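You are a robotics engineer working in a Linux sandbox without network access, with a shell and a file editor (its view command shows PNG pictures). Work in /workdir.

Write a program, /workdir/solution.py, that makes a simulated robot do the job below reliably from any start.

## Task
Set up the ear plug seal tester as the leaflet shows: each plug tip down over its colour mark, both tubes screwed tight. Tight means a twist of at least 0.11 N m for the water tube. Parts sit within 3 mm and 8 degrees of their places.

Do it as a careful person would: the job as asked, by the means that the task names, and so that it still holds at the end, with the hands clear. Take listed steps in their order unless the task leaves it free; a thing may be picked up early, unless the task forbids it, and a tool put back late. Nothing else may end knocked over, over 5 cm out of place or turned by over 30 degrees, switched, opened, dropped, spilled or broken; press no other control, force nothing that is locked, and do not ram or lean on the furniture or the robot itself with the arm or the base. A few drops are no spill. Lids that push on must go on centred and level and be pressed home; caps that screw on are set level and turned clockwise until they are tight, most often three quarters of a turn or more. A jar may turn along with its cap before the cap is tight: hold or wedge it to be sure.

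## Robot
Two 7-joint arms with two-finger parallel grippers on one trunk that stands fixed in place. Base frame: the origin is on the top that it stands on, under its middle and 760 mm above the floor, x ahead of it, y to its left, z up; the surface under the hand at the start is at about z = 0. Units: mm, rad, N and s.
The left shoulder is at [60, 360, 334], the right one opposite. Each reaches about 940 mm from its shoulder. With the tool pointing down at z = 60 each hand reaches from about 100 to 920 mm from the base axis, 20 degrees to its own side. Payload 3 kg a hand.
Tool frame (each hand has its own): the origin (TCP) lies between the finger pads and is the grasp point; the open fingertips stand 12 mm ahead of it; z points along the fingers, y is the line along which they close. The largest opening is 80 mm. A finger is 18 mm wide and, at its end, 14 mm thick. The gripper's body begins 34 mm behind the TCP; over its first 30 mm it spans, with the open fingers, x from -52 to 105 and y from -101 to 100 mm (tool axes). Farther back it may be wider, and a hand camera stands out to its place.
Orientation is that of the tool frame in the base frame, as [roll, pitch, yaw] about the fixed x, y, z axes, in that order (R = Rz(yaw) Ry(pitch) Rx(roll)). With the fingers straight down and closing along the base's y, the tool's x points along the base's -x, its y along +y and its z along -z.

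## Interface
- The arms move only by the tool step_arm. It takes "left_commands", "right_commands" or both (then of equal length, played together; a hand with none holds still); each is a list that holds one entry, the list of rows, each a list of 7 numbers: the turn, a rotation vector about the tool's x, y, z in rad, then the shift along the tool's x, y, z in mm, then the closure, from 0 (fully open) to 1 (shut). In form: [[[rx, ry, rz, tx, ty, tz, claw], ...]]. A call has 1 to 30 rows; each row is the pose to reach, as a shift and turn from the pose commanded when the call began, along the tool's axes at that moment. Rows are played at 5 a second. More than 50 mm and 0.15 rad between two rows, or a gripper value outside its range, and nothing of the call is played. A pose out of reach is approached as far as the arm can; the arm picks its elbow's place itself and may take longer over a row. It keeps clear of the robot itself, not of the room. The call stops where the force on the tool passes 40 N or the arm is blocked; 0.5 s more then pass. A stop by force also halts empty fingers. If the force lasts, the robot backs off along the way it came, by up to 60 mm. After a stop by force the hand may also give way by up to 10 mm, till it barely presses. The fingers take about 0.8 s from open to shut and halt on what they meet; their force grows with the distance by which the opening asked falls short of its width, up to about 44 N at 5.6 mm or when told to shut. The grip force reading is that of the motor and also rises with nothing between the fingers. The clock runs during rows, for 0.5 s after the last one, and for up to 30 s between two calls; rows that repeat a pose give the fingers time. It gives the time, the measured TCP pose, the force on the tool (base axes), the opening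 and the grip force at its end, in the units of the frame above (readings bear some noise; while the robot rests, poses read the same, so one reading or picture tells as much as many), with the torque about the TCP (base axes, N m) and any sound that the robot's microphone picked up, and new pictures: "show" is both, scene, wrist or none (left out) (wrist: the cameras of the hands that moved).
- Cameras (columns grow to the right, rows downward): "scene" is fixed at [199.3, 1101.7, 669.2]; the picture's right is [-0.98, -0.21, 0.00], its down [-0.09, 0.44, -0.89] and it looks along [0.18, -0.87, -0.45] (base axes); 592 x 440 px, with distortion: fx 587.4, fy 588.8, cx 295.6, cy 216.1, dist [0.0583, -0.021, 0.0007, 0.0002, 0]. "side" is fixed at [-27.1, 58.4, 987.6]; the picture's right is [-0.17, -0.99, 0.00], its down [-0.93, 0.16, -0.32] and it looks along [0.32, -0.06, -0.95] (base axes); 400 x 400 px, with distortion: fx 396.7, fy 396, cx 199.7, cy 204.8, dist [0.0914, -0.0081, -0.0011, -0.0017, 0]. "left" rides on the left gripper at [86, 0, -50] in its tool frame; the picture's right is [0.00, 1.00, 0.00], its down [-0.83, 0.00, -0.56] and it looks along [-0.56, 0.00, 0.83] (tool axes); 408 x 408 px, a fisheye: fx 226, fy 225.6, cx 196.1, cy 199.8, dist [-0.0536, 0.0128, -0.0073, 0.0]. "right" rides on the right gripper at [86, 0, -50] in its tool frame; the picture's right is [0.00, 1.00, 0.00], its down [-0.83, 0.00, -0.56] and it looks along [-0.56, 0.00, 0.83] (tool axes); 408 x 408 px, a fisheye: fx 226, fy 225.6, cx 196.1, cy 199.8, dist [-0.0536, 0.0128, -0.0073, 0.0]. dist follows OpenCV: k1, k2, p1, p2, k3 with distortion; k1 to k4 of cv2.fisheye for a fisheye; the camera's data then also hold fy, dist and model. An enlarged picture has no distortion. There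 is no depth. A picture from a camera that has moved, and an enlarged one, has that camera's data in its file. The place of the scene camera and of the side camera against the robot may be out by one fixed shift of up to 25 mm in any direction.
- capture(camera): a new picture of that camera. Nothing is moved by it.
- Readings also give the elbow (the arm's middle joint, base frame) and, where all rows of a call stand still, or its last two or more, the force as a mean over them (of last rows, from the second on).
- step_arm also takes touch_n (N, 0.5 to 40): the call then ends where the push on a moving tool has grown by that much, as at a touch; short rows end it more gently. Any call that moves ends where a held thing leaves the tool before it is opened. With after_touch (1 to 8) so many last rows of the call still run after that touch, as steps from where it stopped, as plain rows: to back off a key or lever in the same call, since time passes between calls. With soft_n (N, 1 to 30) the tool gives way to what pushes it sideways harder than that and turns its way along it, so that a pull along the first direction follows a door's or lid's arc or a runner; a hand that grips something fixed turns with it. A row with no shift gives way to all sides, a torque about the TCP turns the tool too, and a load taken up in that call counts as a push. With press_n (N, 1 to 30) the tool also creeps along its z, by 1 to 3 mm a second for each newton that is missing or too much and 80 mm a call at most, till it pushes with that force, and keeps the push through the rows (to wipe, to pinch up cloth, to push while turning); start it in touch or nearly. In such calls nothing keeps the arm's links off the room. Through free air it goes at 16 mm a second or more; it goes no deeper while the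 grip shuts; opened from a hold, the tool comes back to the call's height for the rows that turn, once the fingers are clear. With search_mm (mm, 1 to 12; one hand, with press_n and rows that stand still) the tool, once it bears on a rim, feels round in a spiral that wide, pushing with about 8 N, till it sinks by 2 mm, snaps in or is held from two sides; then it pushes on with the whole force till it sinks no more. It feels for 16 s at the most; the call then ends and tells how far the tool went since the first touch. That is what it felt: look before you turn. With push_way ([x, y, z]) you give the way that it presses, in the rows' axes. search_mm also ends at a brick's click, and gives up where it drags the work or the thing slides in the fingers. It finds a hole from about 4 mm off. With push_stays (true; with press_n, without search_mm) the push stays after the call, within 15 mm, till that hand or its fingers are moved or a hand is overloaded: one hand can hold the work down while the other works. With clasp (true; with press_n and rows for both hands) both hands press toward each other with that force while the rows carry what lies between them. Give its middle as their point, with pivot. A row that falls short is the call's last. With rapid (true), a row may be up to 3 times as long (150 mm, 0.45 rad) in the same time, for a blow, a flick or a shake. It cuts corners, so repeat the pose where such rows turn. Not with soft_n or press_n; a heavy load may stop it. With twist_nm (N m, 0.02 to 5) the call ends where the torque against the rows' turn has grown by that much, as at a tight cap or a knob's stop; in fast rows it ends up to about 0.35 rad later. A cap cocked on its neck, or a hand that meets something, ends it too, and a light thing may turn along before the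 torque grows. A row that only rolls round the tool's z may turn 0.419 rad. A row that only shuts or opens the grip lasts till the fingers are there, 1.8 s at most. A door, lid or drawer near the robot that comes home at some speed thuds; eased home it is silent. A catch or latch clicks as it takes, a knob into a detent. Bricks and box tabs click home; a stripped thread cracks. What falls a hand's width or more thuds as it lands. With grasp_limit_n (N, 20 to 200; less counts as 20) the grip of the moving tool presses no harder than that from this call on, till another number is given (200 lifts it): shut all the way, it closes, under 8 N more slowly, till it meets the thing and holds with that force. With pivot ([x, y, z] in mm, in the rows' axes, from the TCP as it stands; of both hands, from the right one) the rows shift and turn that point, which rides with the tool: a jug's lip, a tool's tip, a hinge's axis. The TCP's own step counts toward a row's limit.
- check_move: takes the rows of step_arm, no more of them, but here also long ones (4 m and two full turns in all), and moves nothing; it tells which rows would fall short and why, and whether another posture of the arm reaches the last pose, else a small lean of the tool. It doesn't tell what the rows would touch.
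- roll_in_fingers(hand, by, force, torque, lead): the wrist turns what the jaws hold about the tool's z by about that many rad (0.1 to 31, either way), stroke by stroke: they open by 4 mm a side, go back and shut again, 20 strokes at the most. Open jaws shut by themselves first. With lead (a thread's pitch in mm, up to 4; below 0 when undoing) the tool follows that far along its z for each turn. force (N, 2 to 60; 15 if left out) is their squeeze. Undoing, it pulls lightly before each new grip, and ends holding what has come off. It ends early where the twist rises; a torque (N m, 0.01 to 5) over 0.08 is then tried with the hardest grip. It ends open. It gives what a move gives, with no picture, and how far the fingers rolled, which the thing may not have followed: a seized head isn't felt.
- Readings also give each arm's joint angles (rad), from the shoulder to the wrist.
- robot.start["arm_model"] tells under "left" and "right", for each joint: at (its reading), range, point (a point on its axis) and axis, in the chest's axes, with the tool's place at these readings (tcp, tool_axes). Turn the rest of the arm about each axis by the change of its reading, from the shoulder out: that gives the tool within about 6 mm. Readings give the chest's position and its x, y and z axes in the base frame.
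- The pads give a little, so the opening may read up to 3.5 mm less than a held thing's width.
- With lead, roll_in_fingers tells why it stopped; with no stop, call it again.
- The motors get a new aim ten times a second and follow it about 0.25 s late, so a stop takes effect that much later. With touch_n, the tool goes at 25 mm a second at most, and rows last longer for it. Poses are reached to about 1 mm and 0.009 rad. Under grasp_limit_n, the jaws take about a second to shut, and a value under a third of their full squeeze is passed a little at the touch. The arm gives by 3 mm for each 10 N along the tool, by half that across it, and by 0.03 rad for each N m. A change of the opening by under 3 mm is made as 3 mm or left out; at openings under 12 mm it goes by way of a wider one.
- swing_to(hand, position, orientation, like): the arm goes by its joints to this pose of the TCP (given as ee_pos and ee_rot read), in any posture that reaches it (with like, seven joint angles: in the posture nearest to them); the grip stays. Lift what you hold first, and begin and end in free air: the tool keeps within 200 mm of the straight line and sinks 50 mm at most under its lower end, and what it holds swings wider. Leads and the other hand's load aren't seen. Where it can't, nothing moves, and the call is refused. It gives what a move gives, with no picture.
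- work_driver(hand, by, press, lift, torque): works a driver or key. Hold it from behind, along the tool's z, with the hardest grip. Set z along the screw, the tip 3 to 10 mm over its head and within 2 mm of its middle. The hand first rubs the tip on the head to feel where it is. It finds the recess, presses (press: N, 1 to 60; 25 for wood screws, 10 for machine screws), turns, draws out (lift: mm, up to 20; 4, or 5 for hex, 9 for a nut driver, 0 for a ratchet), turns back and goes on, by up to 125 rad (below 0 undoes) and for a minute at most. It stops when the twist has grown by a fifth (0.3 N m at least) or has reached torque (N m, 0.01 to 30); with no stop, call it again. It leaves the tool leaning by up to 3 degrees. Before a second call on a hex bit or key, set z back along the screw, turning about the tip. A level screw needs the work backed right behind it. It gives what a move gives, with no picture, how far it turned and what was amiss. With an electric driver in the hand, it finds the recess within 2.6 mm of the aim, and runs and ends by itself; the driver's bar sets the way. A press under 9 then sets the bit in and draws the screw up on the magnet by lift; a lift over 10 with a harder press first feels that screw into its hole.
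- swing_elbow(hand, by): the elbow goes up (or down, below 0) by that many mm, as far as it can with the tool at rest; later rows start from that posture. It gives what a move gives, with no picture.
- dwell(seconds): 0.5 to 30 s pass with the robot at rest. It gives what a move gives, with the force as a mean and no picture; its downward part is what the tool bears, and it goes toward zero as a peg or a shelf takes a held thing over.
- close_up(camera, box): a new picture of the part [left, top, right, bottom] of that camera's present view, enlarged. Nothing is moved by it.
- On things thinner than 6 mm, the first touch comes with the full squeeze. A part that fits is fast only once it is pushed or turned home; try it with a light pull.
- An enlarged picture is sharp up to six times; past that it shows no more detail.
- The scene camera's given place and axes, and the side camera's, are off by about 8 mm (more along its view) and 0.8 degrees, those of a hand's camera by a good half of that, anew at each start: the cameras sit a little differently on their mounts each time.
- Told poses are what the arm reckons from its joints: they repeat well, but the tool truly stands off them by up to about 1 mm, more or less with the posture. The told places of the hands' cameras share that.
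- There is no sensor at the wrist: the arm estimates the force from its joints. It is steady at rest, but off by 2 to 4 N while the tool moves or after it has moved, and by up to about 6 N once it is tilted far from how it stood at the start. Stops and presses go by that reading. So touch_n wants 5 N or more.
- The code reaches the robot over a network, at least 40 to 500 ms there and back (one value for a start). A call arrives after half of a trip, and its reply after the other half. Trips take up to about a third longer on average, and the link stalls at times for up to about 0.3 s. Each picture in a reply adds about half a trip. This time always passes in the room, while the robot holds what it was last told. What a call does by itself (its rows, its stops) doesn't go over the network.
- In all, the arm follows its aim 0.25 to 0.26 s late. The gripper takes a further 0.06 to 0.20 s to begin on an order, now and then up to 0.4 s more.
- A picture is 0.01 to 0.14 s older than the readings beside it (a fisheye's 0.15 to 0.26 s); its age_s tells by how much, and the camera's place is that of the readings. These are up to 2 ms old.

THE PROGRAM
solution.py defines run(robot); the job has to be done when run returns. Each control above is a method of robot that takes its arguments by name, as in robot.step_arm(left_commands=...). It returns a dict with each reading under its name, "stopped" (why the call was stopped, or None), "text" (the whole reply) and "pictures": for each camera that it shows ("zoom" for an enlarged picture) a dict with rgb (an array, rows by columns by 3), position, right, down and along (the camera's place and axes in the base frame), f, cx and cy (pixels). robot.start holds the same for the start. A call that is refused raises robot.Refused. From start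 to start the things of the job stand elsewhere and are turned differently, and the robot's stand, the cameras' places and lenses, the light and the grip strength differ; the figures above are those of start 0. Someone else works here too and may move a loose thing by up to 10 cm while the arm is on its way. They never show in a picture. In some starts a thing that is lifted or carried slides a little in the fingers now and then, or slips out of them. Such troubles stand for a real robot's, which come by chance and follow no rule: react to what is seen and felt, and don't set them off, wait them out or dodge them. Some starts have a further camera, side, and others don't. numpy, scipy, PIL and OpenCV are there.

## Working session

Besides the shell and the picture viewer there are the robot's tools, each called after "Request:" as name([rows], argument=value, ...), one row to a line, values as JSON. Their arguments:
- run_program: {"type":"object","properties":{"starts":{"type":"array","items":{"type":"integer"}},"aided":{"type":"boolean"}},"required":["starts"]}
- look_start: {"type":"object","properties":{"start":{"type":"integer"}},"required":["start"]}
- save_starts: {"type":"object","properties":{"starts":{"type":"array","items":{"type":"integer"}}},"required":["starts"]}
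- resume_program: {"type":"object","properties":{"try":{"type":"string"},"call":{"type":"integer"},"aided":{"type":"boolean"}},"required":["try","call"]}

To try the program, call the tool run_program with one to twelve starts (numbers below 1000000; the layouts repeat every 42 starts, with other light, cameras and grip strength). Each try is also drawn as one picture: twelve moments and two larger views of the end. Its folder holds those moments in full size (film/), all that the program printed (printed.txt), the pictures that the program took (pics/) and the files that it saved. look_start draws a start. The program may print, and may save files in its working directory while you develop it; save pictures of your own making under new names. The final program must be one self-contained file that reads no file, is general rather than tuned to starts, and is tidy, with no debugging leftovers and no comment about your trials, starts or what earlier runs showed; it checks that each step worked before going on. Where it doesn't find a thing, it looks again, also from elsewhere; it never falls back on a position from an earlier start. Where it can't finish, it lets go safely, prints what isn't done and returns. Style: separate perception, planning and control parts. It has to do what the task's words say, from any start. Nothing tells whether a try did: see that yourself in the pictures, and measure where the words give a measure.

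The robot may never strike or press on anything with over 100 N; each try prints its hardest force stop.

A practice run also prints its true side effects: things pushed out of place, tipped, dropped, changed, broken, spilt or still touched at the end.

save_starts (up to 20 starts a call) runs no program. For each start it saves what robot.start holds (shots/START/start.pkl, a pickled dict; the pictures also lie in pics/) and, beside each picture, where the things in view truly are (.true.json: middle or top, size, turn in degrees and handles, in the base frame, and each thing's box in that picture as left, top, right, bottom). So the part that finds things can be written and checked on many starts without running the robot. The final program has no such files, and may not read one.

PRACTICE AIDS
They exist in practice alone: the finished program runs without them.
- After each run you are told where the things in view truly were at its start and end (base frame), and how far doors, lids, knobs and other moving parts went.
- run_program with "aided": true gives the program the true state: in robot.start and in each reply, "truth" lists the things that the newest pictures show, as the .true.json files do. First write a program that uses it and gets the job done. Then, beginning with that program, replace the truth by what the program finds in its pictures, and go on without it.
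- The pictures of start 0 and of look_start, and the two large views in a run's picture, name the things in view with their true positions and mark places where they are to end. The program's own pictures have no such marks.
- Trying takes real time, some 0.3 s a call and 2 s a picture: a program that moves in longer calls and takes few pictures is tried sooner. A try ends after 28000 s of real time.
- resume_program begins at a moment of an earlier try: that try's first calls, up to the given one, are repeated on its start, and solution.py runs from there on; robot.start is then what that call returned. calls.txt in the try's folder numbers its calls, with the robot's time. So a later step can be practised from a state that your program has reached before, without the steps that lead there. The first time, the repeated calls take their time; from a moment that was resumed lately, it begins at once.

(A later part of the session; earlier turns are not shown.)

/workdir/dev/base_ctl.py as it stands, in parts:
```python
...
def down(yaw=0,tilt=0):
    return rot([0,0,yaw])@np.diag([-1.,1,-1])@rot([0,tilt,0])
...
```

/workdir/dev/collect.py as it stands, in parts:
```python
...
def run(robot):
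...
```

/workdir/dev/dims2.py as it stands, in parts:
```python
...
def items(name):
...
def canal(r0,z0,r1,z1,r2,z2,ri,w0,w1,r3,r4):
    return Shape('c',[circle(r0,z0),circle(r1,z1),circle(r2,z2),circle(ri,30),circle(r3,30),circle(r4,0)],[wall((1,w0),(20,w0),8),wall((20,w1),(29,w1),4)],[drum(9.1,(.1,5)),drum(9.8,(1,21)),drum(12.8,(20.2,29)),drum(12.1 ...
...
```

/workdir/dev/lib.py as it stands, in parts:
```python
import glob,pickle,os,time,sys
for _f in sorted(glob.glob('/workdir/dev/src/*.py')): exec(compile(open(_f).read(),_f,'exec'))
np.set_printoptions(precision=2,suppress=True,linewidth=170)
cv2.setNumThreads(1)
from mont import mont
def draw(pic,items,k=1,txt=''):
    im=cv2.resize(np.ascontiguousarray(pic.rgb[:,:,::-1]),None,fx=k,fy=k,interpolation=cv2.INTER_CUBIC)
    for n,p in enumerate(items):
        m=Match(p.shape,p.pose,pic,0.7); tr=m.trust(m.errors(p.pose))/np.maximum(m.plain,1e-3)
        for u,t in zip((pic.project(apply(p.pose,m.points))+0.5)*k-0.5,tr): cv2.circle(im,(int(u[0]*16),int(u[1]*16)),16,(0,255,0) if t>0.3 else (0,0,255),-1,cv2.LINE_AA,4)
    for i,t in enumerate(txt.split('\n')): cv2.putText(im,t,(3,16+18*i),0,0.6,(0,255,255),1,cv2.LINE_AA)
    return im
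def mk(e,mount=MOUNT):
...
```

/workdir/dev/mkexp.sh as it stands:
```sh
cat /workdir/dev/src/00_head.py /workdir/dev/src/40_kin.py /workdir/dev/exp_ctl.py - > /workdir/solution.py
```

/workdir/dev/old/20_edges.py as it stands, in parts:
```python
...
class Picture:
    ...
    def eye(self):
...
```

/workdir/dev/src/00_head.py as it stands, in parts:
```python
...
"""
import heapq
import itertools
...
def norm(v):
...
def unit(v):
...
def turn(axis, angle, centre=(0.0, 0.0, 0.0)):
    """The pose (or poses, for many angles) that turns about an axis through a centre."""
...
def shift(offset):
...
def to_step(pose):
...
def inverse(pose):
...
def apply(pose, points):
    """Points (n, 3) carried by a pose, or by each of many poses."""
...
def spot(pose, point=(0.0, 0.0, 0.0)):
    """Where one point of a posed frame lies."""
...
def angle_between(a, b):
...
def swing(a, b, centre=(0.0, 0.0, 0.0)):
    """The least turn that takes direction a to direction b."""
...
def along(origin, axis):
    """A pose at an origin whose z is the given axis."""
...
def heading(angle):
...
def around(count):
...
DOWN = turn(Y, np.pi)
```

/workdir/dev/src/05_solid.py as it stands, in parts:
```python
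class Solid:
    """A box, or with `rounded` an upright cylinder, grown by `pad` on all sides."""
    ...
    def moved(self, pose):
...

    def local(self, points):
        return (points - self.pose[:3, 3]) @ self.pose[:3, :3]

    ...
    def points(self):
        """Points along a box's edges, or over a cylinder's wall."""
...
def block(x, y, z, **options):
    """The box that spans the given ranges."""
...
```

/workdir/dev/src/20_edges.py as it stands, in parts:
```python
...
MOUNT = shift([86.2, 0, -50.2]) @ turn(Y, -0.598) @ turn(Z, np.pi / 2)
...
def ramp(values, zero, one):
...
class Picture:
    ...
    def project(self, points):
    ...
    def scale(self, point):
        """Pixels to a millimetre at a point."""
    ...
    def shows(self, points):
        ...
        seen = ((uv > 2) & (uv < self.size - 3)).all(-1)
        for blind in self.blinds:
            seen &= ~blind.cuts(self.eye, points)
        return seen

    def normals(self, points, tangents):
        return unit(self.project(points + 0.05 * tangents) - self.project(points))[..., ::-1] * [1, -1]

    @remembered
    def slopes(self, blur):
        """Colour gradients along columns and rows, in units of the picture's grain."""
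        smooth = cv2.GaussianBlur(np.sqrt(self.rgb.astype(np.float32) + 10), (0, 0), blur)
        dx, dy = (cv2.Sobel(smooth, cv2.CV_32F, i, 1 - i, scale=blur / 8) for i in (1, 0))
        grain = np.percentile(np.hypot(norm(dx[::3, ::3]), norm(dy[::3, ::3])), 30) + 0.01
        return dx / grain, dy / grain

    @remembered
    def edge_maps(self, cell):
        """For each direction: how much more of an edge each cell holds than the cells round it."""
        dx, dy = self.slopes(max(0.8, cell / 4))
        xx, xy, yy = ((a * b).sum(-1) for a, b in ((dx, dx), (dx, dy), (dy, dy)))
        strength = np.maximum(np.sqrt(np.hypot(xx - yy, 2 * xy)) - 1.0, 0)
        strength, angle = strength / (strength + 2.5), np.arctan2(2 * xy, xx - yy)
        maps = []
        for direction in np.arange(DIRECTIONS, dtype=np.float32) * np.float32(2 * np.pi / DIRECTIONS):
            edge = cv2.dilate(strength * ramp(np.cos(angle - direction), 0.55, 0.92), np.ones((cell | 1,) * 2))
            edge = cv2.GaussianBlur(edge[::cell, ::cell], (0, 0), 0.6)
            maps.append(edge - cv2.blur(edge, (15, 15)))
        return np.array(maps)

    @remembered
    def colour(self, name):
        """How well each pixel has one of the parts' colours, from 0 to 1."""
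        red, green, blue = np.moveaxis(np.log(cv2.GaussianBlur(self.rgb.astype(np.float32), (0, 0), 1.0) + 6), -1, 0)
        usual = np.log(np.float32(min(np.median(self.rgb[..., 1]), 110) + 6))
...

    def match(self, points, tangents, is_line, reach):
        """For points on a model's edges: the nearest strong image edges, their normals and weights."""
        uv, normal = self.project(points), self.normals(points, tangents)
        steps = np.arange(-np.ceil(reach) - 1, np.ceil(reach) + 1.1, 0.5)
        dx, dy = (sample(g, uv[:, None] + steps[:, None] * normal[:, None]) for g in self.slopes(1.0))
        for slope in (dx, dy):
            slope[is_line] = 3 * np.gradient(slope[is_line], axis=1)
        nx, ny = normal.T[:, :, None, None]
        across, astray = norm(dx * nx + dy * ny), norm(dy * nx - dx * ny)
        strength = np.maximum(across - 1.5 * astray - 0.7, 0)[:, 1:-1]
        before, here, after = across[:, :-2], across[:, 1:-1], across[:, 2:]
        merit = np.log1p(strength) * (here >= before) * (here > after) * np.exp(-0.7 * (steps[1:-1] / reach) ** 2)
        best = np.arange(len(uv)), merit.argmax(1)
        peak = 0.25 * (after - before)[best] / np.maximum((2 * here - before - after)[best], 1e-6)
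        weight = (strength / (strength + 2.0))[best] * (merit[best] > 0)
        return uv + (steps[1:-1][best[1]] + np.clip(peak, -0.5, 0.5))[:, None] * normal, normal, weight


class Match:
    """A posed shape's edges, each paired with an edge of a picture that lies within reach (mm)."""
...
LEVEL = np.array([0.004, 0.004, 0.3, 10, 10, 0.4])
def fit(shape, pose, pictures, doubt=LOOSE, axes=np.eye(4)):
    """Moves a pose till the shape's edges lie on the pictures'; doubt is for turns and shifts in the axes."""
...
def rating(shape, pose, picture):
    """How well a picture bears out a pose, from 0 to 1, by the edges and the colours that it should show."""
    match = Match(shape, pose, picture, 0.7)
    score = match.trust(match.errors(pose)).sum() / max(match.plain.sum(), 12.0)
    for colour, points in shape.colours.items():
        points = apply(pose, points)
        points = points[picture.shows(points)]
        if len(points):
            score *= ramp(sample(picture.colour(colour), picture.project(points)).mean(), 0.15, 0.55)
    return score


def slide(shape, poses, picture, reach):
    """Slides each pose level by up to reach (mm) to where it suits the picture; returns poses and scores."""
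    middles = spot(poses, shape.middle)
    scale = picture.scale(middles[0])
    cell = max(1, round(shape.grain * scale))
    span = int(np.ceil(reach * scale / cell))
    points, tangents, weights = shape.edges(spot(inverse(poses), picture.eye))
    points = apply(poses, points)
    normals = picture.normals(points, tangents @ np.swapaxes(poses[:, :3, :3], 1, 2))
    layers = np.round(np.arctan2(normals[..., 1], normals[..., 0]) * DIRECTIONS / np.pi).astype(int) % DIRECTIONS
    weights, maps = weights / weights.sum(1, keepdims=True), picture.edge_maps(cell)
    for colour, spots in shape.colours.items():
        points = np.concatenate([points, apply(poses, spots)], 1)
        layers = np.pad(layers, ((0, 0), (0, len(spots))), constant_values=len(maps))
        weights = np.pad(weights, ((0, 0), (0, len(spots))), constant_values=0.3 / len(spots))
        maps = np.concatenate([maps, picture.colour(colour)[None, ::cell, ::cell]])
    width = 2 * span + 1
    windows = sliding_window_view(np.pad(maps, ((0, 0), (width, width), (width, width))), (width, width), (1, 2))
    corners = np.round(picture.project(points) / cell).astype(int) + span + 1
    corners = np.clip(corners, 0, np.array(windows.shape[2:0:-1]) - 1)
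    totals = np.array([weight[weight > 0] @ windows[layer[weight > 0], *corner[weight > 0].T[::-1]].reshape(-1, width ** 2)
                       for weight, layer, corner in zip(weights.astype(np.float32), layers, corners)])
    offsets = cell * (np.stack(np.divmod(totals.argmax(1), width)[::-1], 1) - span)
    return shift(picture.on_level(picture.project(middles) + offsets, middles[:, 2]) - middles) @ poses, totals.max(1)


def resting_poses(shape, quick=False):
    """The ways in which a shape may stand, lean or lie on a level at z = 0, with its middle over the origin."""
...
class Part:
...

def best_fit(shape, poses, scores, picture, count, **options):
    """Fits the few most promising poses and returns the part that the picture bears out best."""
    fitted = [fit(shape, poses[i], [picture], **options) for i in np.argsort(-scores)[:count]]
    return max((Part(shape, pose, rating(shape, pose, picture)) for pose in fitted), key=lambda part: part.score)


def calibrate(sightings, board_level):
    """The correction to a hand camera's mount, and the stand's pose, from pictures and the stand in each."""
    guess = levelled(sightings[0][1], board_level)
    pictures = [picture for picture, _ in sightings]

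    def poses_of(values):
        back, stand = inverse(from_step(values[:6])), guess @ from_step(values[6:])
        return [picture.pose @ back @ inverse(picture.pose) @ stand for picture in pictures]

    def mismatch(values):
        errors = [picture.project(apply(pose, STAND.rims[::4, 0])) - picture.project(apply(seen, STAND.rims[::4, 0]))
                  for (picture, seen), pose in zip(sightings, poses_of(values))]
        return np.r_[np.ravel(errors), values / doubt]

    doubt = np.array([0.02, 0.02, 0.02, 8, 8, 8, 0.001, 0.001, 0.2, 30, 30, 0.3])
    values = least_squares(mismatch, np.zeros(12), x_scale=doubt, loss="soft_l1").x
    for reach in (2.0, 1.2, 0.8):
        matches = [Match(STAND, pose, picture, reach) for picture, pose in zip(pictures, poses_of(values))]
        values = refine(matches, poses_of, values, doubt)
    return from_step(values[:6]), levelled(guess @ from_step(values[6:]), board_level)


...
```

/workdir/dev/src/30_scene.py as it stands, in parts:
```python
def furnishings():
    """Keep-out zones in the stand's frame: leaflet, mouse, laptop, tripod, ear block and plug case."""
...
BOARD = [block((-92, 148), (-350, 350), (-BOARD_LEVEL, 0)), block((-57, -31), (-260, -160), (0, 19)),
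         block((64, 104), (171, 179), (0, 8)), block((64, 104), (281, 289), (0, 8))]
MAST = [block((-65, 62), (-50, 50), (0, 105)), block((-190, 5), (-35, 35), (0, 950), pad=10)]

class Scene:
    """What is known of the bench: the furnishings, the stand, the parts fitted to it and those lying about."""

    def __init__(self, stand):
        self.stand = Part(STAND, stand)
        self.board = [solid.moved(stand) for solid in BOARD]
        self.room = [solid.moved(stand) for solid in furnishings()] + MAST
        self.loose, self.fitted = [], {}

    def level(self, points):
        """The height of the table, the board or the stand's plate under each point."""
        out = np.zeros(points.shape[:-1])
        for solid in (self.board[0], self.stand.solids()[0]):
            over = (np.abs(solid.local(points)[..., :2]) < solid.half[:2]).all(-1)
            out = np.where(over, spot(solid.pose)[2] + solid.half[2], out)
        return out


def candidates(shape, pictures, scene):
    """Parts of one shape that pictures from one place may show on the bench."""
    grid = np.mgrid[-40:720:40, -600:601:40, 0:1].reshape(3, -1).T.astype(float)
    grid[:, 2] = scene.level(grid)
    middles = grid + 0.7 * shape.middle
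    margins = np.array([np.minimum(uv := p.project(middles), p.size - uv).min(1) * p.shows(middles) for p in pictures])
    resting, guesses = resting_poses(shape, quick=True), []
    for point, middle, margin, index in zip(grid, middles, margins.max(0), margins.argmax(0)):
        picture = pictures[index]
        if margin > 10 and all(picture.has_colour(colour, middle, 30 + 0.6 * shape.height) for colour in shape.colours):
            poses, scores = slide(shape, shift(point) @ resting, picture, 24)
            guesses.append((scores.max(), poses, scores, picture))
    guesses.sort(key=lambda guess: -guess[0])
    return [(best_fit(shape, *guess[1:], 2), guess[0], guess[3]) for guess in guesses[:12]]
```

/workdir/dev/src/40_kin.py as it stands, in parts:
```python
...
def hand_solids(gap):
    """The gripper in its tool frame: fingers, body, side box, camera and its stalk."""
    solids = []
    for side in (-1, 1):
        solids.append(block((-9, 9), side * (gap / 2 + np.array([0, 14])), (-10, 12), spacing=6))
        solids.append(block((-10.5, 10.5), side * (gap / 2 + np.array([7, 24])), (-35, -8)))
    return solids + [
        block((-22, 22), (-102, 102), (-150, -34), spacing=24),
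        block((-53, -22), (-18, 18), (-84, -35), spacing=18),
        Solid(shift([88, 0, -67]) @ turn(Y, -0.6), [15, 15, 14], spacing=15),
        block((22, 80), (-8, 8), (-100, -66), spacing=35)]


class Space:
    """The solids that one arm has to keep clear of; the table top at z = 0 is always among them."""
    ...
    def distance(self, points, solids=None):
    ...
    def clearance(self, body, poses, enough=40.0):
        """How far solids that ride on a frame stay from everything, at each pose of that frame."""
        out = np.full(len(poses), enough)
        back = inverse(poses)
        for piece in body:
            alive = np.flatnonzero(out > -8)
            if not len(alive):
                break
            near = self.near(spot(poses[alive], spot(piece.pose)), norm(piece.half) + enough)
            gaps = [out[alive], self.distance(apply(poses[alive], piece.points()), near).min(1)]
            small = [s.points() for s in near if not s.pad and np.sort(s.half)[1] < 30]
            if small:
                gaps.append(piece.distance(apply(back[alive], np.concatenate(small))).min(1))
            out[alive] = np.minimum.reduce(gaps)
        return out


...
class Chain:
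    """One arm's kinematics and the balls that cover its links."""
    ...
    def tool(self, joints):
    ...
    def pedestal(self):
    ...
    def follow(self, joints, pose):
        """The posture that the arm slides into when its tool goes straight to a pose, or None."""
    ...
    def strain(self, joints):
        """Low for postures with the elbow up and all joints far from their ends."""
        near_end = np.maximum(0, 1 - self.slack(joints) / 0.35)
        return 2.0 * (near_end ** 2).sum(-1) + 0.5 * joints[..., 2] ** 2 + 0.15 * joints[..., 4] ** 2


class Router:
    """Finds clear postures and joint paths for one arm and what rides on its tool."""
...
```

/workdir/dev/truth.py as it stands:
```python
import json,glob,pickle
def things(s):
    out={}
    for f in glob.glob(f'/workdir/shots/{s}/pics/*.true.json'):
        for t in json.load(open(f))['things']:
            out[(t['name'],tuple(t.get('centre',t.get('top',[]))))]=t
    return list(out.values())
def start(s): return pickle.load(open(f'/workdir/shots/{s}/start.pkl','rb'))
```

```bash
cd /workdir && sed -n '/water tube.,lim/,$p' runs/010_start1/solution.py | cut -c1-260; grep -v '^\[\[' runs/010_start1/printed.txt | cut -c1-250 | tail -22
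```

```text
    pick(a,[332,-146,70],54,'water tube',lim=200); print(tr('water tube'))
    T=topyaw(a,[297,-34,180],up=30); a.go(T,step=15,hold=3,v='over'); inhand(a,40,60); print(tr('water tube'))
    up(a,-46,step=2,touch_n=6,v='insert'); print(tr('water tube')); inhand(a,40,60)
    for i in range(6):
        a.go(gap=46,hold=1); room=a.chain.limits[6]-a.q()[6]; print(room)
        a.go(a.T@turn(Z,(room[0]+0.15)/2),astep=0.41);a.go(a.T@turn(Z,(room[0]+0.15)/2),astep=0.41); a.go(gap=0,hold=1,v='shut')
        rows=[[0,0,0.38*k,0,0,0.38*k/np.pi,1] for k in range(1,15)]
        a.call('step_arm',right_commands=[rows],twist_nm=0.25); a.T=a.meas(); print('TURN',a.brief(),tr('water tube'),a.q())
        if A.last['stopped']: break
    for tq in (0.2,0.35):
        a.call('roll_in_fingers',hand='right',by=3,force=20,torque=tq,lead=2); a.T=a.meas(); print(a.brief(),tr('water tube'))
    up(a,60,gap=52,v='up'); inhand(a,50,90); print(tr('water tube'),tr('tester stand'),tr('tester deck'))
    a.park(); a=L
    pick(a,[302,329,46],56,'drip cup'); inhand(a,35); print(tr('drip cup'))
    dump()
GO up t=92.6 p=[296.6 -33.9 161.1] e=[1.8 0.8 8.4] F=[ 0.   0.4 -0.3] T=[ 0.08 -0.03 -0.01] gap=23.5 gf=0.1 []
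GO grip water tube t=98.3 p=[ 331.7 -145.7   70. ] e=[-0.   0.4  0. ] F=[-0.4  0.7  1.2] T=[ 0.02 -0.04 -0.04] gap=33.0 gf=37.8 []
GO lift t=99.5 p=[ 331.7 -145.7  160.5] e=[-0.   0.4 -0.5] F=[ 0.8  0.9 -0.9] T=[-0.11  0.12 -0.01] gap=33.0 gf=36.7 []
GO over t=102.6 p=[296.9 -34.3 179.8] e=[ 0.3 -0.1  0.2] F=[-0.4  1.4  0.1] T=[ 0.01 -0.02  0.03] gap=33.0 gf=37.1 []
GO insert t=107.2 p=[296.8 -34.5 143.7] e=[ 0.5 -0.1 -9.7] F=[-0.7  1.2  2.1] T=[-0.08 -0.02  0.15] gap=33.0 gf=37.3 ['stopped in row 20 (right hand): the force on the tool changed by as much as was asked; the']
[-3.53  2.19]
GO shut t=113.0 p=[296.7 -33.8 143.3] e=[ 0.6 -0.3  0.4] F=[-1.7  1.   0.7] T=[-0.01 -0.15  0.12] gap=33.2 gf=37.0 []
TURN t=116.4 p=[296.6 -34.3 141.7] e=[-0.  0.  0.] F=[-1.2  2.7  0. ] T=[-0.15 -0.2   0.06] gap=33.2 gf=37.0 [] [[297, -35, 119, 77, 0], [308, -297, 46, 110, 0]] [ 0.67 -0.05  0.28  2.72  0.02  0.47  1.81]
[-5.46  0.26]
GO shut t=123.4 p=[296.6 -33.9 141.7] e=[ 0.4 -0.1 -0. ] F=[0.4 0.  1.1] T=[ 0.02 -0.02  0.02] gap=33.5 gf=36.6 []
TURN t=126.8 p=[296.8 -34.2 140.2] e=[ 0. -0.  0.] F=[-0.6  1.4 -0.1] T=[-0.03  0.03  0.08] gap=33.5 gf=36.6 [] [[297, -35, 117, 132, 0], [308, -297, 46, 110, 0]] [ 0.58 -0.05  0.37  2.72  0.03  0.47  1.82]
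[-5.47  0.25]
GO shut t=133.5 p=[297.3 -33.7 139.9] e=[0.6 0.3 0.3] F=[-1.2  0.8 -0.5] T=[-0.04 -0.13  0.04] gap=33.5 gf=37.0 []
TURN t=136.9 p=[296.9 -34.1 138.4] e=[ 0.  0. -0.] F=[-1.3  1.   0.8] T=[-0.04 -0.16  0.04] gap=33.5 gf=37.6 [] [[297, -34, 115, -173, 0], [308, -297, 46, 110, 0]] [ 0.52 -0.04  0.43  2.72  0.04  0.47  1.82]
[-5.45  0.27]
GO shut t=143.2 p=[296.9 -33.6 138.5] e=[ 0.5 -0.2 -0.1] F=[-0.6  0.6  0.6] T=[ 0.12 -0.13 -0.02] gap=33.2 gf=37.0 []
TURN t=146.3 p=[297.2 -33.9 137.7] e=[0. 0. 0.] F=[-0.6  2.3 -0.4] T=[-0.15 -0.02 -0.01] gap=33.5 gf=37.0 ['stopped in row 9 (right hand): the torque grew by the amount asked; the commanded pose is '] [[297, -34, 114, 29, 0], [308, -297, 46, 110, 0]]
t=158.4 p=[296.9 -34.  137.4] e=[ 0. -0.  0.] F=[ 0.8 -0.3  0.1] T=[0.14 0.14 0.02] gap=51.5 gf=0.1 ['fingers rolled: 0.035', 'strokes: 2', 'stopped: the twist at the wrist rose to the torque asked for'] [[297, -34, 114, 19, 0], [308, -297, 46, 110, 
t=172.0 p=[296.7 -33.9 137.4] e=[-0. -0.  0.] F=[-1.5  0.2  1.6] T=[ 0.16 -0.16  0.03] gap=51.5 gf=0.0 ['fingers rolled: 0.192', 'strokes: 2', 'stopped: the twist at the wrist rose to the torque asked for'] [[297, -34, 114, 20, 0], [308, -297, 46, 11
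GO up t=172.9 p=[296.4 -33.7 197.2] e=[0.  0.4 0.2] F=[-0.7  1.2 -0.1] T=[ 0.01 -0.16 -0.04] gap=51.5 gf=0.1 []
GO grip drip cup t=184.4 p=[302.2 328.7  45.8] e=[0.2 0.3 0.2] F=[ 0.8 -0.9  1. ] T=[0.2  0.   0.09] gap=35.5 gf=17.6 []
GO lift t=185.7 p=[302.1 329.4 136.4] e=[ 0.1 -0.4 -0.4] F=[ 1.7 -0.5 -0.1] T=[ 0.03  0.15 -0.07] gap=35.5 gf=17.4 []
```

```bash
cd /workdir/dev && python - <<'E'
s=open('src/20_edges.py').read()
a=s.index('    @remembered\n    def colour'); b=s.index('    def match(self')
s=s[:a]+'''    @remembered
    def colours(self):
        """How well each pixel has each of the parts' colours, from 0 to 1."""
        red, green, blue = np.moveaxis(np.log(cv2.GaussianBlur(self.rgb.astype(np.float32), (0, 0), 1.0) + 6), -1, 0)
        usual = np.log(np.float32(min(np.median(self.rgb[..., 1]), 110) + 6))
        grey = ramp(np.abs(red - blue), 0.32, 0.2)
        return {"blue": ramp(blue - red, 0.5, 0.75),
                "yellow": ramp(green - blue, 0.4, 0.7),
                "peach": ramp(red - green, 0.03, 0.09) * ramp(green - blue, 0.45, 0.33) * ramp(red - usual, 0, 0.25),
                "black": grey * ramp(green - usual, -0.1, -0.35),
                "white": grey * ramp(green - usual, -0.05, 0.2)}

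    def has_colour(self, name, point, reach):
        """Whether a colour shows anywhere within reach (mm) of a point."""
        span = reach * self.scale(point)
        (left, top), (right, bottom) = np.maximum(self.project(point) + [[-span], [span]], 0).astype(int)
        return (self.colours()[name][top:bottom, left:right] > 0.5).sum() > 20 * self.scale(point) ** 2

'''+s[b:]
s=s.replace("picture.colour(colour)","picture.colours()[colour]")
s=s.replace("cell = max(1, round(shape.grain * scale))","cell = max(2, round(shape.grain * scale))")
a=s.index('def best_fit'); b=s.index('def calibrate')
s=s[:a]+'''def best_fit(shape, poses, pictures, **options):
    """Fits each of a few poses and returns the part that all the pictures bear out best."""
    fitted = [fit(shape, pose, pictures, **options) for pose in poses]
    parts = [Part(shape, pose, min(rating(shape, pose, picture) for picture in pictures)) for pose in fitted]
    return max(parts, key=lambda part: part.score)


def seek(shape, poses, pictures, reach, count=3, **options):
    """The part that the pictures show within reach of one of many poses."""
    poses, scores = slide(shape, poses, pictures[-1], reach)
    return best_fit(shape, poses[np.argsort(-scores)[:count]], pictures, **options)


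'''+s[b:]
open('src/20_edges.py','w').write(s)

s=open('src/40_kin.py').read()
s=s.replace('''            gaps = [out[alive], self.distance(apply(poses[alive], piece.points()), near).min(1)]
            small = [s.points() for s in near if not s.pad and np.sort(s.half)[1] < 30]
            if small:
                gaps.append(piece.distance(apply(back[alive], np.concatenate(small))).min(1))
''','''            gaps = [out[alive], self.distance(apply(poses[alive], piece.points()), near).min(1) - piece.pad]
            gaps += [piece.distance(apply(back[alive], small.points())).min(1) - small.pad
                     for small in near if np.sort(small.half)[1] < 30]
''')
s=s.replace('''        block((-22, 22), (-102, 102), (-150, -34), spacing=24),
        block((-53, -22), (-18, 18), (-84, -35), spacing=18),
        Solid(shift([88, 0, -67]) @ turn(Y, -0.6), [15, 15, 14], spacing=15),
        block((22, 80), (-8, 8), (-100, -66), spacing=35)]''','''        block((-22, 22), (-102, 102), (-150, -34), spacing=24, pad=2),
        block((-53, -22), (-18, 18), (-84, -35), spacing=18, pad=2),
        Solid(shift([88, 0, -67]) @ turn(Y, -0.6), [15, 15, 14], spacing=15, pad=3),
        block((22, 80), (-8, 8), (-100, -66), spacing=35, pad=2)]''')
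s=s.replace('''        return 2.0 * (near_end ** 2).sum(-1) + 0.5 * joints[..., 2] ** 2 + 0.15 * joints[..., 4] ** 2
''','''        awkward = ramp(np.abs(joints[..., [1, 3, 4]]), np.array([1.1, 2.8, 1.8]), np.array([1.5, 3.0, 2.6]))
        return 2.0 * (near_end ** 2).sum(-1) + 3.0 * awkward.sum(-1) + np.square(joints[..., [2, 4]]) @ [0.5, 0.15]
''')
open('src/40_kin.py','w').write(s)
E
cat > src/15_seats.py <<'E'


@dataclass(eq=False)
class Seat:
    """A part's place in the stand's frame, how far it goes in to get there, and how hard it is pressed."""
    shape: Shape
    pose: np.ndarray
    depth: float
    force: float


def leaflet_steps(mark_colours):
    """The seats in the leaflet's order, given the colour of the mark by each of the two stations."""
    return ([Seat(CUP, shift([*c, RECESS_FLOOR]), PLATE_TOP - RECESS_FLOOR, 6) for c in SEATS]
            + [Seat(DECK, shift(SHOULDER * Z), PIN_TOP - SHOULDER, 12)]
            + [Seat(CANAL, shift([*c, SHOULDER]), 20, 28) for c in SEATS]
            + [Seat(PLUGS[colour], shift([*c, SHOULDER + 13]), 17, 12) for c, colour in zip(SEATS, mark_colours)]
            + [Seat(TUBE, shift([*c, SHOULDER + 10]), 33, 5) for c in SEATS])


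THREAD_LENGTH, THREAD_PITCH = 6.0, 2.0
E
python - <<'E'
s=open('/workdir/dev/src/30_scene.py').read()
s=s[:s.index('class Scene')]+'''class Scene:
    """What is known of the bench: the furnishings, the stand, the seats filled and the parts lying about."""

    def __init__(self, stand):
        self.bench = self.stand = stand
        self.board = [solid.moved(stand) for solid in BOARD]
        self.room = [solid.moved(stand) for solid in furnishings()] + MAST
        self.loose, self.filled = [], []

    def seated(self, seat):
        return Part(seat.shape, self.stand @ seat.pose)

    def tester(self):
        return [Part(STAND, self.stand)] + [self.seated(seat) for seat in self.filled]

    def solids(self):
        return (self.room + self.board + [solid for part in self.tester() for solid in part.solids()]
                + [solid.padded(2) for part in self.loose for solid in part.solids()])

    def level(self, points):
        """The height of the table, the board, the stand's plate or the deck under each point."""
        out = np.zeros(points.shape[:-1])
        for solid in [self.board[0]] + [part.solids()[0] for part in self.tester() if not part.shape.is_round]:
            over = (np.abs(solid.local(points)[..., :2]) < solid.half[:2]).all(-1)
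            out = np.where(over, spot(solid.pose)[2] + solid.half[2], out)
        return out

    def free_spots(self):
        """The roomiest places on the board to either side of the stand, for setting a part down."""
        others = Space([solid for solid in self.solids() if solid is not self.board[0]])
        for side in (1, -1):
            spots = apply(self.bench, np.mgrid[-10:100:25, 140:270:25, 0:1].reshape(3, -1).T * [1, side, 1])
            room = np.minimum.reduce([solid.distance(spots + 5 * Z) for solid in others.solids])
            merit = np.minimum(room, 65) - 0.1 * norm(spots - spot(self.bench, [40, 0, 0]))
            yield from (spots[i] for i in np.argsort(-merit)[:2] if room[i] > 32)


def candidates(shape, pictures, scene):
    """Parts of one shape that pictures from one place may show on the bench, the likeliest first."""
    grid = np.mgrid[-40:720:40, -600:601:40, 0:1].reshape(3, -1).T.astype(float)
    grid[:, 2] = scene.level(grid)
    middles = grid + 0.7 * shape.middle
    margins = np.array([np.minimum(uv := p.project(middles), p.size - uv).min(1) * p.shows(middles) for p in pictures])
    resting, guesses = resting_poses(shape, quick=True), []
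    for point, middle, margin, index in zip(grid, middles, margins.max(0), margins.argmax(0)):
        picture = pictures[index]
        if margin > 10 and all(picture.has_colour(colour, middle, 22 + 0.5 * shape.height) for colour in shape.colours):
            poses, scores = slide(shape, shift(point) @ resting, picture, 24)
            poses = poses[np.argsort(-scores)[:2]]
            if Match(shape, poses[0], picture, 1).share > 0.7:
                guesses.append((scores.max(), poses, [picture]))
    guesses.sort(key=lambda guess: -guess[0])
    parts = sorted((best_fit(shape, *guess[1:]) for guess in guesses[:10]), key=lambda part: -part.score)
    return [part for i, part in enumerate(parts) if all(norm(part.middle - p.middle) > 20 for p in parts[:i])]


def steadied(part, eye, scene):
    """The nearest pose in which the part stands or lies flat, and is seen from the eye in the same place."""
    tilt, rests = angle_between(part.axis, Z), np.radians([0, part.shape.lying_tilt, 180])
    pose = turn(unit(np.cross(Z, part.axis)), rests[np.abs(rests - tilt).argmin()] - tilt, part.middle) @ part.pose
    ray = part.middle - eye
    return shift(ray * (scene.level(part.middle) - apply(pose, part.shape.surface)[:, 2].min()) / ray[2]) @ pose


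def locate(guess, pictures, scene, reach):
    """A loose part as the pictures show it, sought in all its attitudes within reach of a guess."""
    shape, resting = guess.shape, resting_poses(guess.shape)
    free = max(seek(shape, shift(guess.middle - spot(resting, shape.middle)) @ resting, pictures, reach, 4),
               seek(shape, guess.pose[None], pictures, reach), key=lambda part: part.score)
    flat = seek(shape, steadied(free, pictures[-1].eye, scene)[None], pictures, 8, doubt=LEVEL)
    return flat if flat.score > 0.85 * free.score else free


def locate_held(part, picture, tool):
    """A part in the fingers, where it may have slid and tipped about the line along which they close."""
    tipped = turn(tool[:3, 1], np.linspace(-0.42, 0.42, 13), spot(tool, 6 * Z)) @ part.pose
    ways = [way * d for way in (Z, tool[:3, 2], part.axis) for d in np.arange(-12, 13, 1.5)]
    options = dict(doubt=np.array([0.02, 0.3, 0.05, 1.2, 0.6, 4]), axes=tool)
    stayed = best_fit(part.shape, [part.pose], [picture], **options)
    slid = seek(part.shape, (shift(ways)[:, None] @ tipped).reshape(-1, 4, 4), [picture], 0, 5, **options)
    return stayed if stayed.score > 0.9 * slid.score else slid


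def locate_seated(part, picture):
    """A part at its seat, where it may stand too high or askew."""
    leans = [np.eye(4)] + [turn(axis, 0.15, spot(part.pose)) for axis in heading(around(6))]
    poses = [shift(rise * Z) @ lean @ part.pose for rise in range(0, 20, 2) for lean in leans]
    options = dict(doubt=np.array([0.1, 0.1, 0.05, 1, 1, 3]))
    home = best_fit(part.shape, [part.pose], [picture], **options)
    other = seek(part.shape, np.array(poses), [picture], 2, **options)
    return home if home.score > 0.85 * other.score else other
'''
s=s.replace('''        others = Space([solid for solid in self.solids() if solid is not self.board[0]])
''','''        others = [solid for solid in self.solids() if solid is not self.board[0]]
''').replace("for solid in others.solids]","for solid in others]")
open('/workdir/dev/src/30_scene.py','w').write(s)
s=open('/workdir/dev/src/05_solid.py').read()
s=s.replace('''    def local(self''','''    def padded(self, pad):
        return Solid(self.pose, self.half, self.rounded, self.pad + pad, self.spacing)

    def local(self''')
open('/workdir/dev/src/05_solid.py','w').write(s)
E
cat > src/50_plan.py <<'E'


CLUTTER = block((-300, 1000), (-800, 800), (0, 84))
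TRANSIT_HEIGHT = 98.0


@dataclass(eq=False)
class Grip:
    """A way to hold a part: the tool's pose in the part's frame, the part's width there, and a cost."""
    pose: np.ndarray
    width: float
    cost: float

    @property
    def from_above(self):
        return self.pose[2, 2] < -0.999


def round_grips(shape, width, section, heights):
    """Grips across a round section of a part, from above and leaning to all degrees."""
    axis = np.outer(np.arange(*section, 0.5), Z)
    own, hand = Space([solid.moved(shift(500 * Z)) for solid in shape.solids]), hand_solids(width + 1)
    leans = np.radians([14, 26, 36, 44, 52, 60, 128, 140])
    for lean, (rank, height), aside in itertools.product([0, *leans, *-leans], enumerate(heights), (0, 4, 7.5)):
        pose = shift([aside * np.sign(lean), 0, height]) @ turn(Y, lean) @ DOWN
        on_pads = np.clip(8.5 - np.abs(apply(inverse(pose), axis) - 3 * Z).max(1), 0, 3).sum() / 2
        if (lean or not aside) and on_pads > 11 and own.clearance(hand, shift([500 * Z]) @ pose)[0] > 0.2:
            yield Grip(pose, width, 1.5 * abs(lean) + 0.5 * bool(lean) + 0.3 * rank + 0.03 * aside
                       + 2 * ramp(on_pads, 22, 11))


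def deck_grips():
    """Grips across the deck's width and, at a price, across one of its necks."""
    for lean in np.radians([0, 14, -14, 26, -26, 38, -38]):
        raised = shift((12 * np.cos(lean) + 9 * abs(np.sin(lean)) + 1.4) * Z) @ turn(Y, lean) @ DOWN
        for y, spin in itertools.product((0, 22, -22), (np.pi / 2, -np.pi / 2)):
            yield Grip(shift(y * Y) @ turn(Z, spin) @ raised, 48, 3 * abs(lean) + 0.05 * abs(y))
        for centre, spin in itertools.product(SEATS, around(8)):
            yield Grip(shift([*centre, 10]) @ turn(Z, spin) @ raised, 28.3, 3 * abs(lean) + 3 + abs(np.sin(spin)))


@functools.cache
def grips(shape):
    sections = {CUP: (36, (2, 40), (34, 39, 28, 10)), TUBE: (34, (18, 74), (61, 68, 32)),
                CANAL: (26, (20, 29.5), (33.3, 29, 25, 21))}
    found = deck_grips() if shape is DECK else round_grips(shape, *sections.get(shape, (6.2, (20, 29.5), (30.5, 28, 33))))
    return sorted(found, key=lambda grip: grip.cost)


@dataclass
class Approach:
    """A tool pose at a part, the opening that the fingers come or go with, and the posture that reaches it."""
    pose: np.ndarray
    back: float
    opening: float
    joints: np.ndarray
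    cost: float

    @property
    def near(self):
        """The pose from which the hand comes in along its fingers."""
        return self.pose @ shift(-self.back * Z)


@dataclass
class Plan:
    """How one arm takes a part and where it puts it: on its seat, or somewhere to be gripped anew."""
    grip: Grip
    pick: Approach
    goal: np.ndarray
    place: Approach
    final: bool
    cost: float


class Planner:
    """Plans how one arm takes a part and puts it down, shunning tool poses that have failed before."""

    def __init__(self, chain, joints, space, shunned):
        self.chain, self.joints, self.space, self.shunned = chain, joints, space, shunned

    def approach(self, poses, shape, grip, play, joints):
        """The best of the tool poses that the hand can enter and leave, with one of the plays of its fingers."""
        poses = poses[poses[:, 2, 2] < -0.45]
        back = 27 - apply(inverse(grip.pose), shape.surface)[:, 2].min() if shape.is_round else 40
        options = []
        for rank, opening in enumerate(grip.width + np.array(play)):
            hand = hand_solids(opening)
            gaps = self.space.clearance(hand, poses, 8.0)
            for way in (poses @ shift(-back / 2 * Z), poses @ shift(-back * Z), shift(25 * Z) @ poses, shift(60 * Z) @ poses):
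                gaps[gaps > 1] = np.minimum(gaps[gaps > 1], self.space.clearance(hand, way[gaps > 1], 8.0))
            options += [(rank + ramp(gap, 8, 1) + 3 * self.failures(pose), opening, pose)
                        for gap, pose in zip(gaps, poses) if gap > 1]
        router, best = Router(self.chain, self.space, []), None
        for cost, opening, pose in sorted(options, key=lambda option: option[0]):
            if best and cost >= best.cost:
                break
            posture, strain = router.posture(pose, joints) or (None, np.inf)
            if cost + strain < (best.cost if best else np.inf) and all(
                    self.chain.follow(posture, shift(70 * Z) @ pose @ shift(-d * Z)) is not None for d in (0, back)):
                best = Approach(pose, back, opening, posture, cost + strain)
        return best

    def failures(self, pose):
        return sum(norm(to_step(inverse(pose) @ other) / [1, 1, 1, 50, 50, 50]) < 0.7 for other in self.shunned)

    def pick(self, part, grip):
        """A round part may be taken at any turn about its axis; the turns start where the fingers close level."""
        pose, spins = part.pose, [0]
        if part.shape.is_round:
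            tilt = angle_between(part.axis, Z)
            pose, spins = along(spot(pose), part.axis), around(24) + (tilt > 0.15) * np.arctan2(*part.axis[1::-1])
        return self.approach(pose @ turn(Z, spins) @ grip.pose, part.shape, grip, (18, 8), self.joints)

    def place(self, shape, grip, goal, joints):
        spins = turn(Z, around(24 if shape.is_round else 2), spot(goal, shape.middle))
        return self.approach(spins @ goal @ grip.pose, shape, grip, (12,), joints)

    def plan(self, part, goals, final):
        """The cheapest plan that brings a part to one of the goals, or None."""
        best = None
        for grip in grips(part.shape):
            if best and grip.cost >= best.cost:
                break
            if final and part.shape.is_round and not grip.from_above:
                continue
            pick = self.pick(part, grip)
            for rank, goal in enumerate(goals if pick else []):
                cost = grip.cost + pick.cost + 0.1 * rank + 6 * (not final)
                place = (not best or cost < best.cost) and self.place(part.shape, grip, goal, pick.joints)
                if place and (not best or cost + place.cost < best.cost):
                    best = Plan(grip, pick, place.pose @ inverse(grip.pose), place, final, cost + place.cost)
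        return best


def staging_goals(part, seat, scene):
    """Where a part that can't be gripped from above is put first: upright on the board, a plug in its canal."""
    shape, rests = part.shape, [np.eye(4)]
    if angle_between(part.axis, Z) > 2.3:
        lying = turn(Y, np.radians([shape.lying_tilt, -shape.lying_tilt]), shape.middle)
        rests = shift(-apply(lying[0], shape.surface)[:, 2].min() * Z) @ lying
    elif shape in PLUGS.values():
        return [shift(rise * Z) @ scene.seated(seat).pose for rise in (1.5, 3.5, 5.5)]
    spots = sorted(scene.free_spots(), key=lambda point: norm(point - part.middle))
    return [shift(point) @ rest for point in spots for rest in rests]


def over_goal(goal, held, tool):
    """The tool pose nearest to a given one that brings a part, held at a pose in the tool frame, to its goal."""
    now = tool @ held.pose
    if held.shape.is_round:
        return shift(spot(goal) - spot(now)) @ swing(now[:3, 2], goal[:3, 2], spot(now)) @ tool
    return goal @ turn(Z, np.pi * (goal[:3, 0] @ now[:3, 0] < 0)) @ inverse(held.pose)


def raised(pose, body, least):
    """A tool pose lifted by at least so much, and till all that rides on the tool is over the clutter."""
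    lowest = min(apply(pose, solid.points())[:, 2].min() for solid in body)
    return shift(max(least, TRANSIT_HEIGHT - lowest) * Z) @ pose


def viewpoint(target, distance, yaw, tilt, aside):
    """The tool pose whose camera sees a target at a distance, and at an angle aside from its axis."""
    turned = turn(Z, yaw) @ DOWN @ turn(Y, tilt)
    return shift(target - spot(turned @ MOUNT @ turn(X, aside), distance * Z)) @ turned
E
sed -i 's/^import heapq/import functools\nimport heapq/' src/00_head.py
python - <<'E'
import sys; sys.path.insert(0,'/workdir/dev')
from lib import *
for sh in [CUP,CANAL,TUBE,DECK,*PLUGS.values()]:
    t=time.time(); g=grips(sh); print(sh.name,len(g),[round(x.cost,1) for x in g[:8]],time.time()-t)
from truth import *
print([t for t in things(2) if t['name']=='water tube'])
E
```

```text
drip cup 159 [np.float64(0.0), np.float64(0.3), np.float64(0.6), np.float64(0.9), np.float64(0.9), np.float64(0.9), np.float64(1.0), np.float64(1.0)] 0.5690145492553711
ear canal 162 [np.float64(0.3), np.float64(0.6), np.float64(0.8), np.float64(1.2), np.float64(1.2), np.float64(1.3), np.float64(1.3), np.float64(1.3)] 0.665233850479126
water tube 87 [np.float64(0.0), np.float64(0.3), np.float64(0.9), np.float64(0.9), np.float64(1.0), np.float64(1.0), np.float64(1.1), np.float64(1.1)] 0.7083494663238525
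deck 154 [np.float64(0.0), np.float64(0.0), np.float64(0.7), np.float64(0.7), np.float64(0.7), np.float64(0.7), np.float64(1.1), np.float64(1.1)] 0.008777379989624023
yellow plug 105 [np.float64(0.0), np.float64(0.3), np.float64(0.9), np.float64(0.9), np.float64(1.0), np.float64(1.0), np.float64(1.2), np.float64(1.2)] 0.8055717945098877
black plug 105 [np.float64(0.0), np.float64(0.3), np.float64(0.9), np.float64(0.9), np.float64(1.0), np.float64(1.0), np.float64(1.2), np.float64(1.2)] 0.6915826797485352
[{'name': 'water tube', 'centre': [451.0, -140.0, 37.0], 'size': [39.0, 39.0, 74.0], 'yaw': -4.0, 'tilt': 0, 'foot_top_z': [0.0, 74.0], 'box': [-18, 53, 21, 94]}, {'name': 'water tube', 'centre': [77.0, -245.0, 18.0], 'size': [39.0, 39.0, 74.0], 'yaw': 82.0, 'tilt': 92, 'foot_top_z': [-7.0, 43.0]}]
```

```bash
cd /workdir/dev && cat > t_plan.py <<'E'
from lib import *
from truth import *
from multiprocessing import Pool
SH={'drip cup':CUP,'model ear canal':CANAL,'test ear plug':PLUGS['yellow'],'tester deck':DECK,'water tube':TUBE}
def job(s):
    rng=np.random.default_rng(s); T=things(s); st=start(s); out=[]
    c=[t for t in T if t['name']=='tester stand'][0]['centre']; sc=Scene(shift([c[0]+3,c[1],9]))
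    for t in T:
        if t['name'] in SH:
            sh=SH[t['name']]; tl=np.radians(t['tilt'])
            R=turn(Z,np.radians(t['yaw']+90))@turn(Y,tl) if sh is DECK else turn(Z,rng.uniform(0,6.3) if tl>1 else np.pi*(t['centre'][0]<c[0]))@turn(Y,tl)
            if sh is DECK and (R[0,2]>0)!=(t['centre'][0]>c[0]): R=turn(Z,np.pi)@R
            P=shift(t['centre']-spot(R,sh.middle))@R; S=apply(P,sh.surface); low=(S[:,2]-sc.level(S)).min()
            sc.loose.append(Part(sh,shift(max(0,-low)*Z)@P))
    ch={h:Chain(st['arm_model'][h],shift(st['chest position'])) for h in('left','right')}
    park={h:Router(ch[h],Space([]),[]).posture(shift([330,sg*370,400])@DOWN)[0] for h,sg in(('left',1),('right',-1))}
    for seat in leaflet_steps(['yellow','yellow']):
        ps=[p for p in sc.loose if p.shape is seat.shape]
        if not ps: sc.filled.append(seat); continue
        p=max(ps,key=lambda p:p.middle[1]); sc.loose.remove(p); t0=time.time(); best=None
        for final in (True,False):
            for h,o in(('left','right'),('right','left')):
                sp=Space(sc.solids()+ch[h].pedestal()+ch[o].pedestal()+ch[o].solids(park[o])+[b.moved(ch[o].tool(park[o])) for b in hand_solids(80)])
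                pl=Planner(ch[h],park[h],sp,[]).plan(p,[sc.seated(seat).pose] if final else staging_goals(p,seat,sc),final)
                if pl and (not best or pl.cost<best[0].cost): best=(pl,h)
            if best: break
        dt=time.time()-t0
        if not best: out.append(f'{s} {p.shape.name} {p.middle.round()} tilt {tilt(p):.0f} NONE {dt:.0f}s')
        else:
            pl=best[0]; c0=pl.cost-6*(not pl.final)
            if c0>(5.5 if pl.final else 7) or dt>25: out.append(f'{s} {p.shape.name} {p.middle.round()} tilt {tilt(p):.0f} {best[1]} {pl.final} g{pl.grip.cost:.1f} p{pl.pick.cost:.1f} q{pl.place.cost:.1f} {dt:.0f}s')
        out.append((seat.shape.name,tilt(p)>50,dt)); sc.filled.append(seat)
    return out
if __name__=='__main__':
    D={}
    for o in Pool(2).imap(job,[int(a) for a in sys.argv[1:]] or range(42)):
        for l in o:
            if isinstance(l,str): print(l,flush=True)
            else: D.setdefault(l[:2],[]).append(l[2])
    print({k:round(float(np.mean(v)),1) for k,v in D.items()})
E
export OMP_NUM_THREADS=1; time python t_plan.py 0 2 3 33
```

```text
multiprocessing.pool.RemoteTraceback: 
"""
Traceback (most recent call last):
  File "/workdir/dev/t_plan.py", line 7, in job
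    c=[t for t in T if t['name']=='tester stand'][0]['centre']; sc=Scene(shift([c[0]+3,c[1],9]))
      ~~~~~~~~~~~~~~~~~~~~~~~~~~~~~~~~~~~~~~~~~~~^^^
IndexError: list index out of range
"""

The above exception was the direct cause of the following exception:

Traceback (most recent call last):
  File "/workdir/dev/t_plan.py", line 36, in <module>
    for o in Pool(2).imap(job,[int(a) for a in sys.argv[1:]] or range(42)):
             ~~~~~~~~~~~~^^^^^^^^^^^^^^^^^^^^^^^^^^^^^^^^^^^^^^^^^^^^^^^^^
IndexError: list index out of range

real	0m0.605s
user	0m0.513s
sys	0m0.083s
```

```bash
cd /workdir/dev && python - <<'E'
s=open('t_plan.py').read()
s=s.replace("c=[t for t in T if t['name']=='tester stand'][0]['centre']; sc=Scene(shift([c[0]+3,c[1],9]))","lf=[t for t in T if t['name']=='tester leaflet'][0]['centre']; c=[297-50*(lf[0]<535),50*(lf[1]>160),9.]; sc=Scene(shift(c))")
open('t_plan.py','w').write(s)
E
export OMP_NUM_THREADS=1; time python t_plan.py 0 2 3 33
```

```text
0 yellow plug [ 212. -250.   24.] tilt 0 left False g0.9 p0.4 q0.6 74s
2 ear canal [131. -89.  12.] tilt 84 NONE 8s
2 water tube [  77. -245.   18.] tilt 92 right False g2.3 p6.5 q0.6 11s
3 ear canal [ 176. -294.   12.] tilt 84 NONE 8s
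3 yellow plug [227.  32.  24.] tilt 0 right False g0.9 p0.5 q0.5 53s
33 drip cup [163. 194.  18.] tilt 90 right False g2.2 p0.9 q0.9 26s
33 yellow plug [ 270. -365.    7.] tilt 85 NONE 4s
33 water tube [ 137. -212.   18.] tilt 92 NONE 3s
{('drip cup', np.False_): 3.7, ('deck', np.False_): 11.7, ('ear canal', np.False_): 3.3, ('yellow plug', np.False_): 21.3, ('water tube', np.True_): 11.7, ('water tube', np.False_): 2.2, ('ear canal', np.True_): 8.1, ('drip cup', np.True_): 25.5, ('yellow plug', np.True_): 4.2}
real	3m11.632s
user	5m28.096s
sys	0m0.149s
```

```bash
cd /workdir/dev && export OMP_NUM_THREADS=1; python - <<'E' 2>&1 | cut -c1-140 | head -40
import cProfile,pstats
from t_plan import *
cProfile.run('job(33)','/tmp/p'); pstats.Stats('/tmp/p').sort_stats('cumtime').print_stats(18)
E
```

```text
Thu Dec 24 02:30:52 2026    /tmp/p

         46800937 function calls (46767012 primitive calls) in 82.186 seconds

   Ordered by: cumulative time
   List reduced from 375 to 18 due to restriction <18>

   ncalls  tottime  percall  cumtime  percall filename:lineno(function)
        1    0.000    0.000   82.187   82.187 {built-in method builtins.exec}
        1    0.000    0.000   82.186   82.186 <string>:1(<module>)
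        1    0.003    0.003   82.186   82.186 /workdir/dev/t_plan.py:5(job)
       24    0.006    0.000   81.996    3.416 /workdir/dev/src/50_plan.py:119(plan)
     1009    0.176    0.000   78.332    0.078 /workdir/dev/src/50_plan.py:82(approach)
      931    0.031    0.000   66.439    0.071 /workdir/dev/src/50_plan.py:107(pick)
    10324    1.005    0.000   62.048    0.006 /workdir/dev/src/40_kin.py:38(clearance)
    32364    1.855    0.000   44.893    0.001 /workdir/dev/src/40_kin.py:26(near)
  2081508   17.874    0.000   44.514    0.000 /workdir/dev/src/05_solid.py:19(distance)
  2083435    5.718    0.000   15.408    0.000 {built-in method builtins.sum}
     1472    0.037    0.000   13.864    0.009 /workdir/dev/src/40_kin.py:173(posture)
       78    0.002    0.000   12.340    0.158 /workdir/dev/src/50_plan.py:115(place)
    57424    1.806    0.000   10.860    0.000 /workdir/dev/src/05_solid.py:44(points)
  7473598    9.689    0.000    9.689    0.000 /workdir/dev/src/05_solid.py:25(<genexpr>)
     1472    0.561    0.000    9.484    0.006 /workdir/dev/src/40_kin.py:111(postures)
  4370028    8.289    0.000    8.289    0.000 {method 'reduce' of 'numpy.ufunc' objects}
    82997    2.159    0.000    7.981    0.000 /workdir/dev/src/00_head.py:31(turn)
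    78373    0.092    0.000    7.565    0.000 /workdir/dev/src/40_kin.py:87(joint)
```

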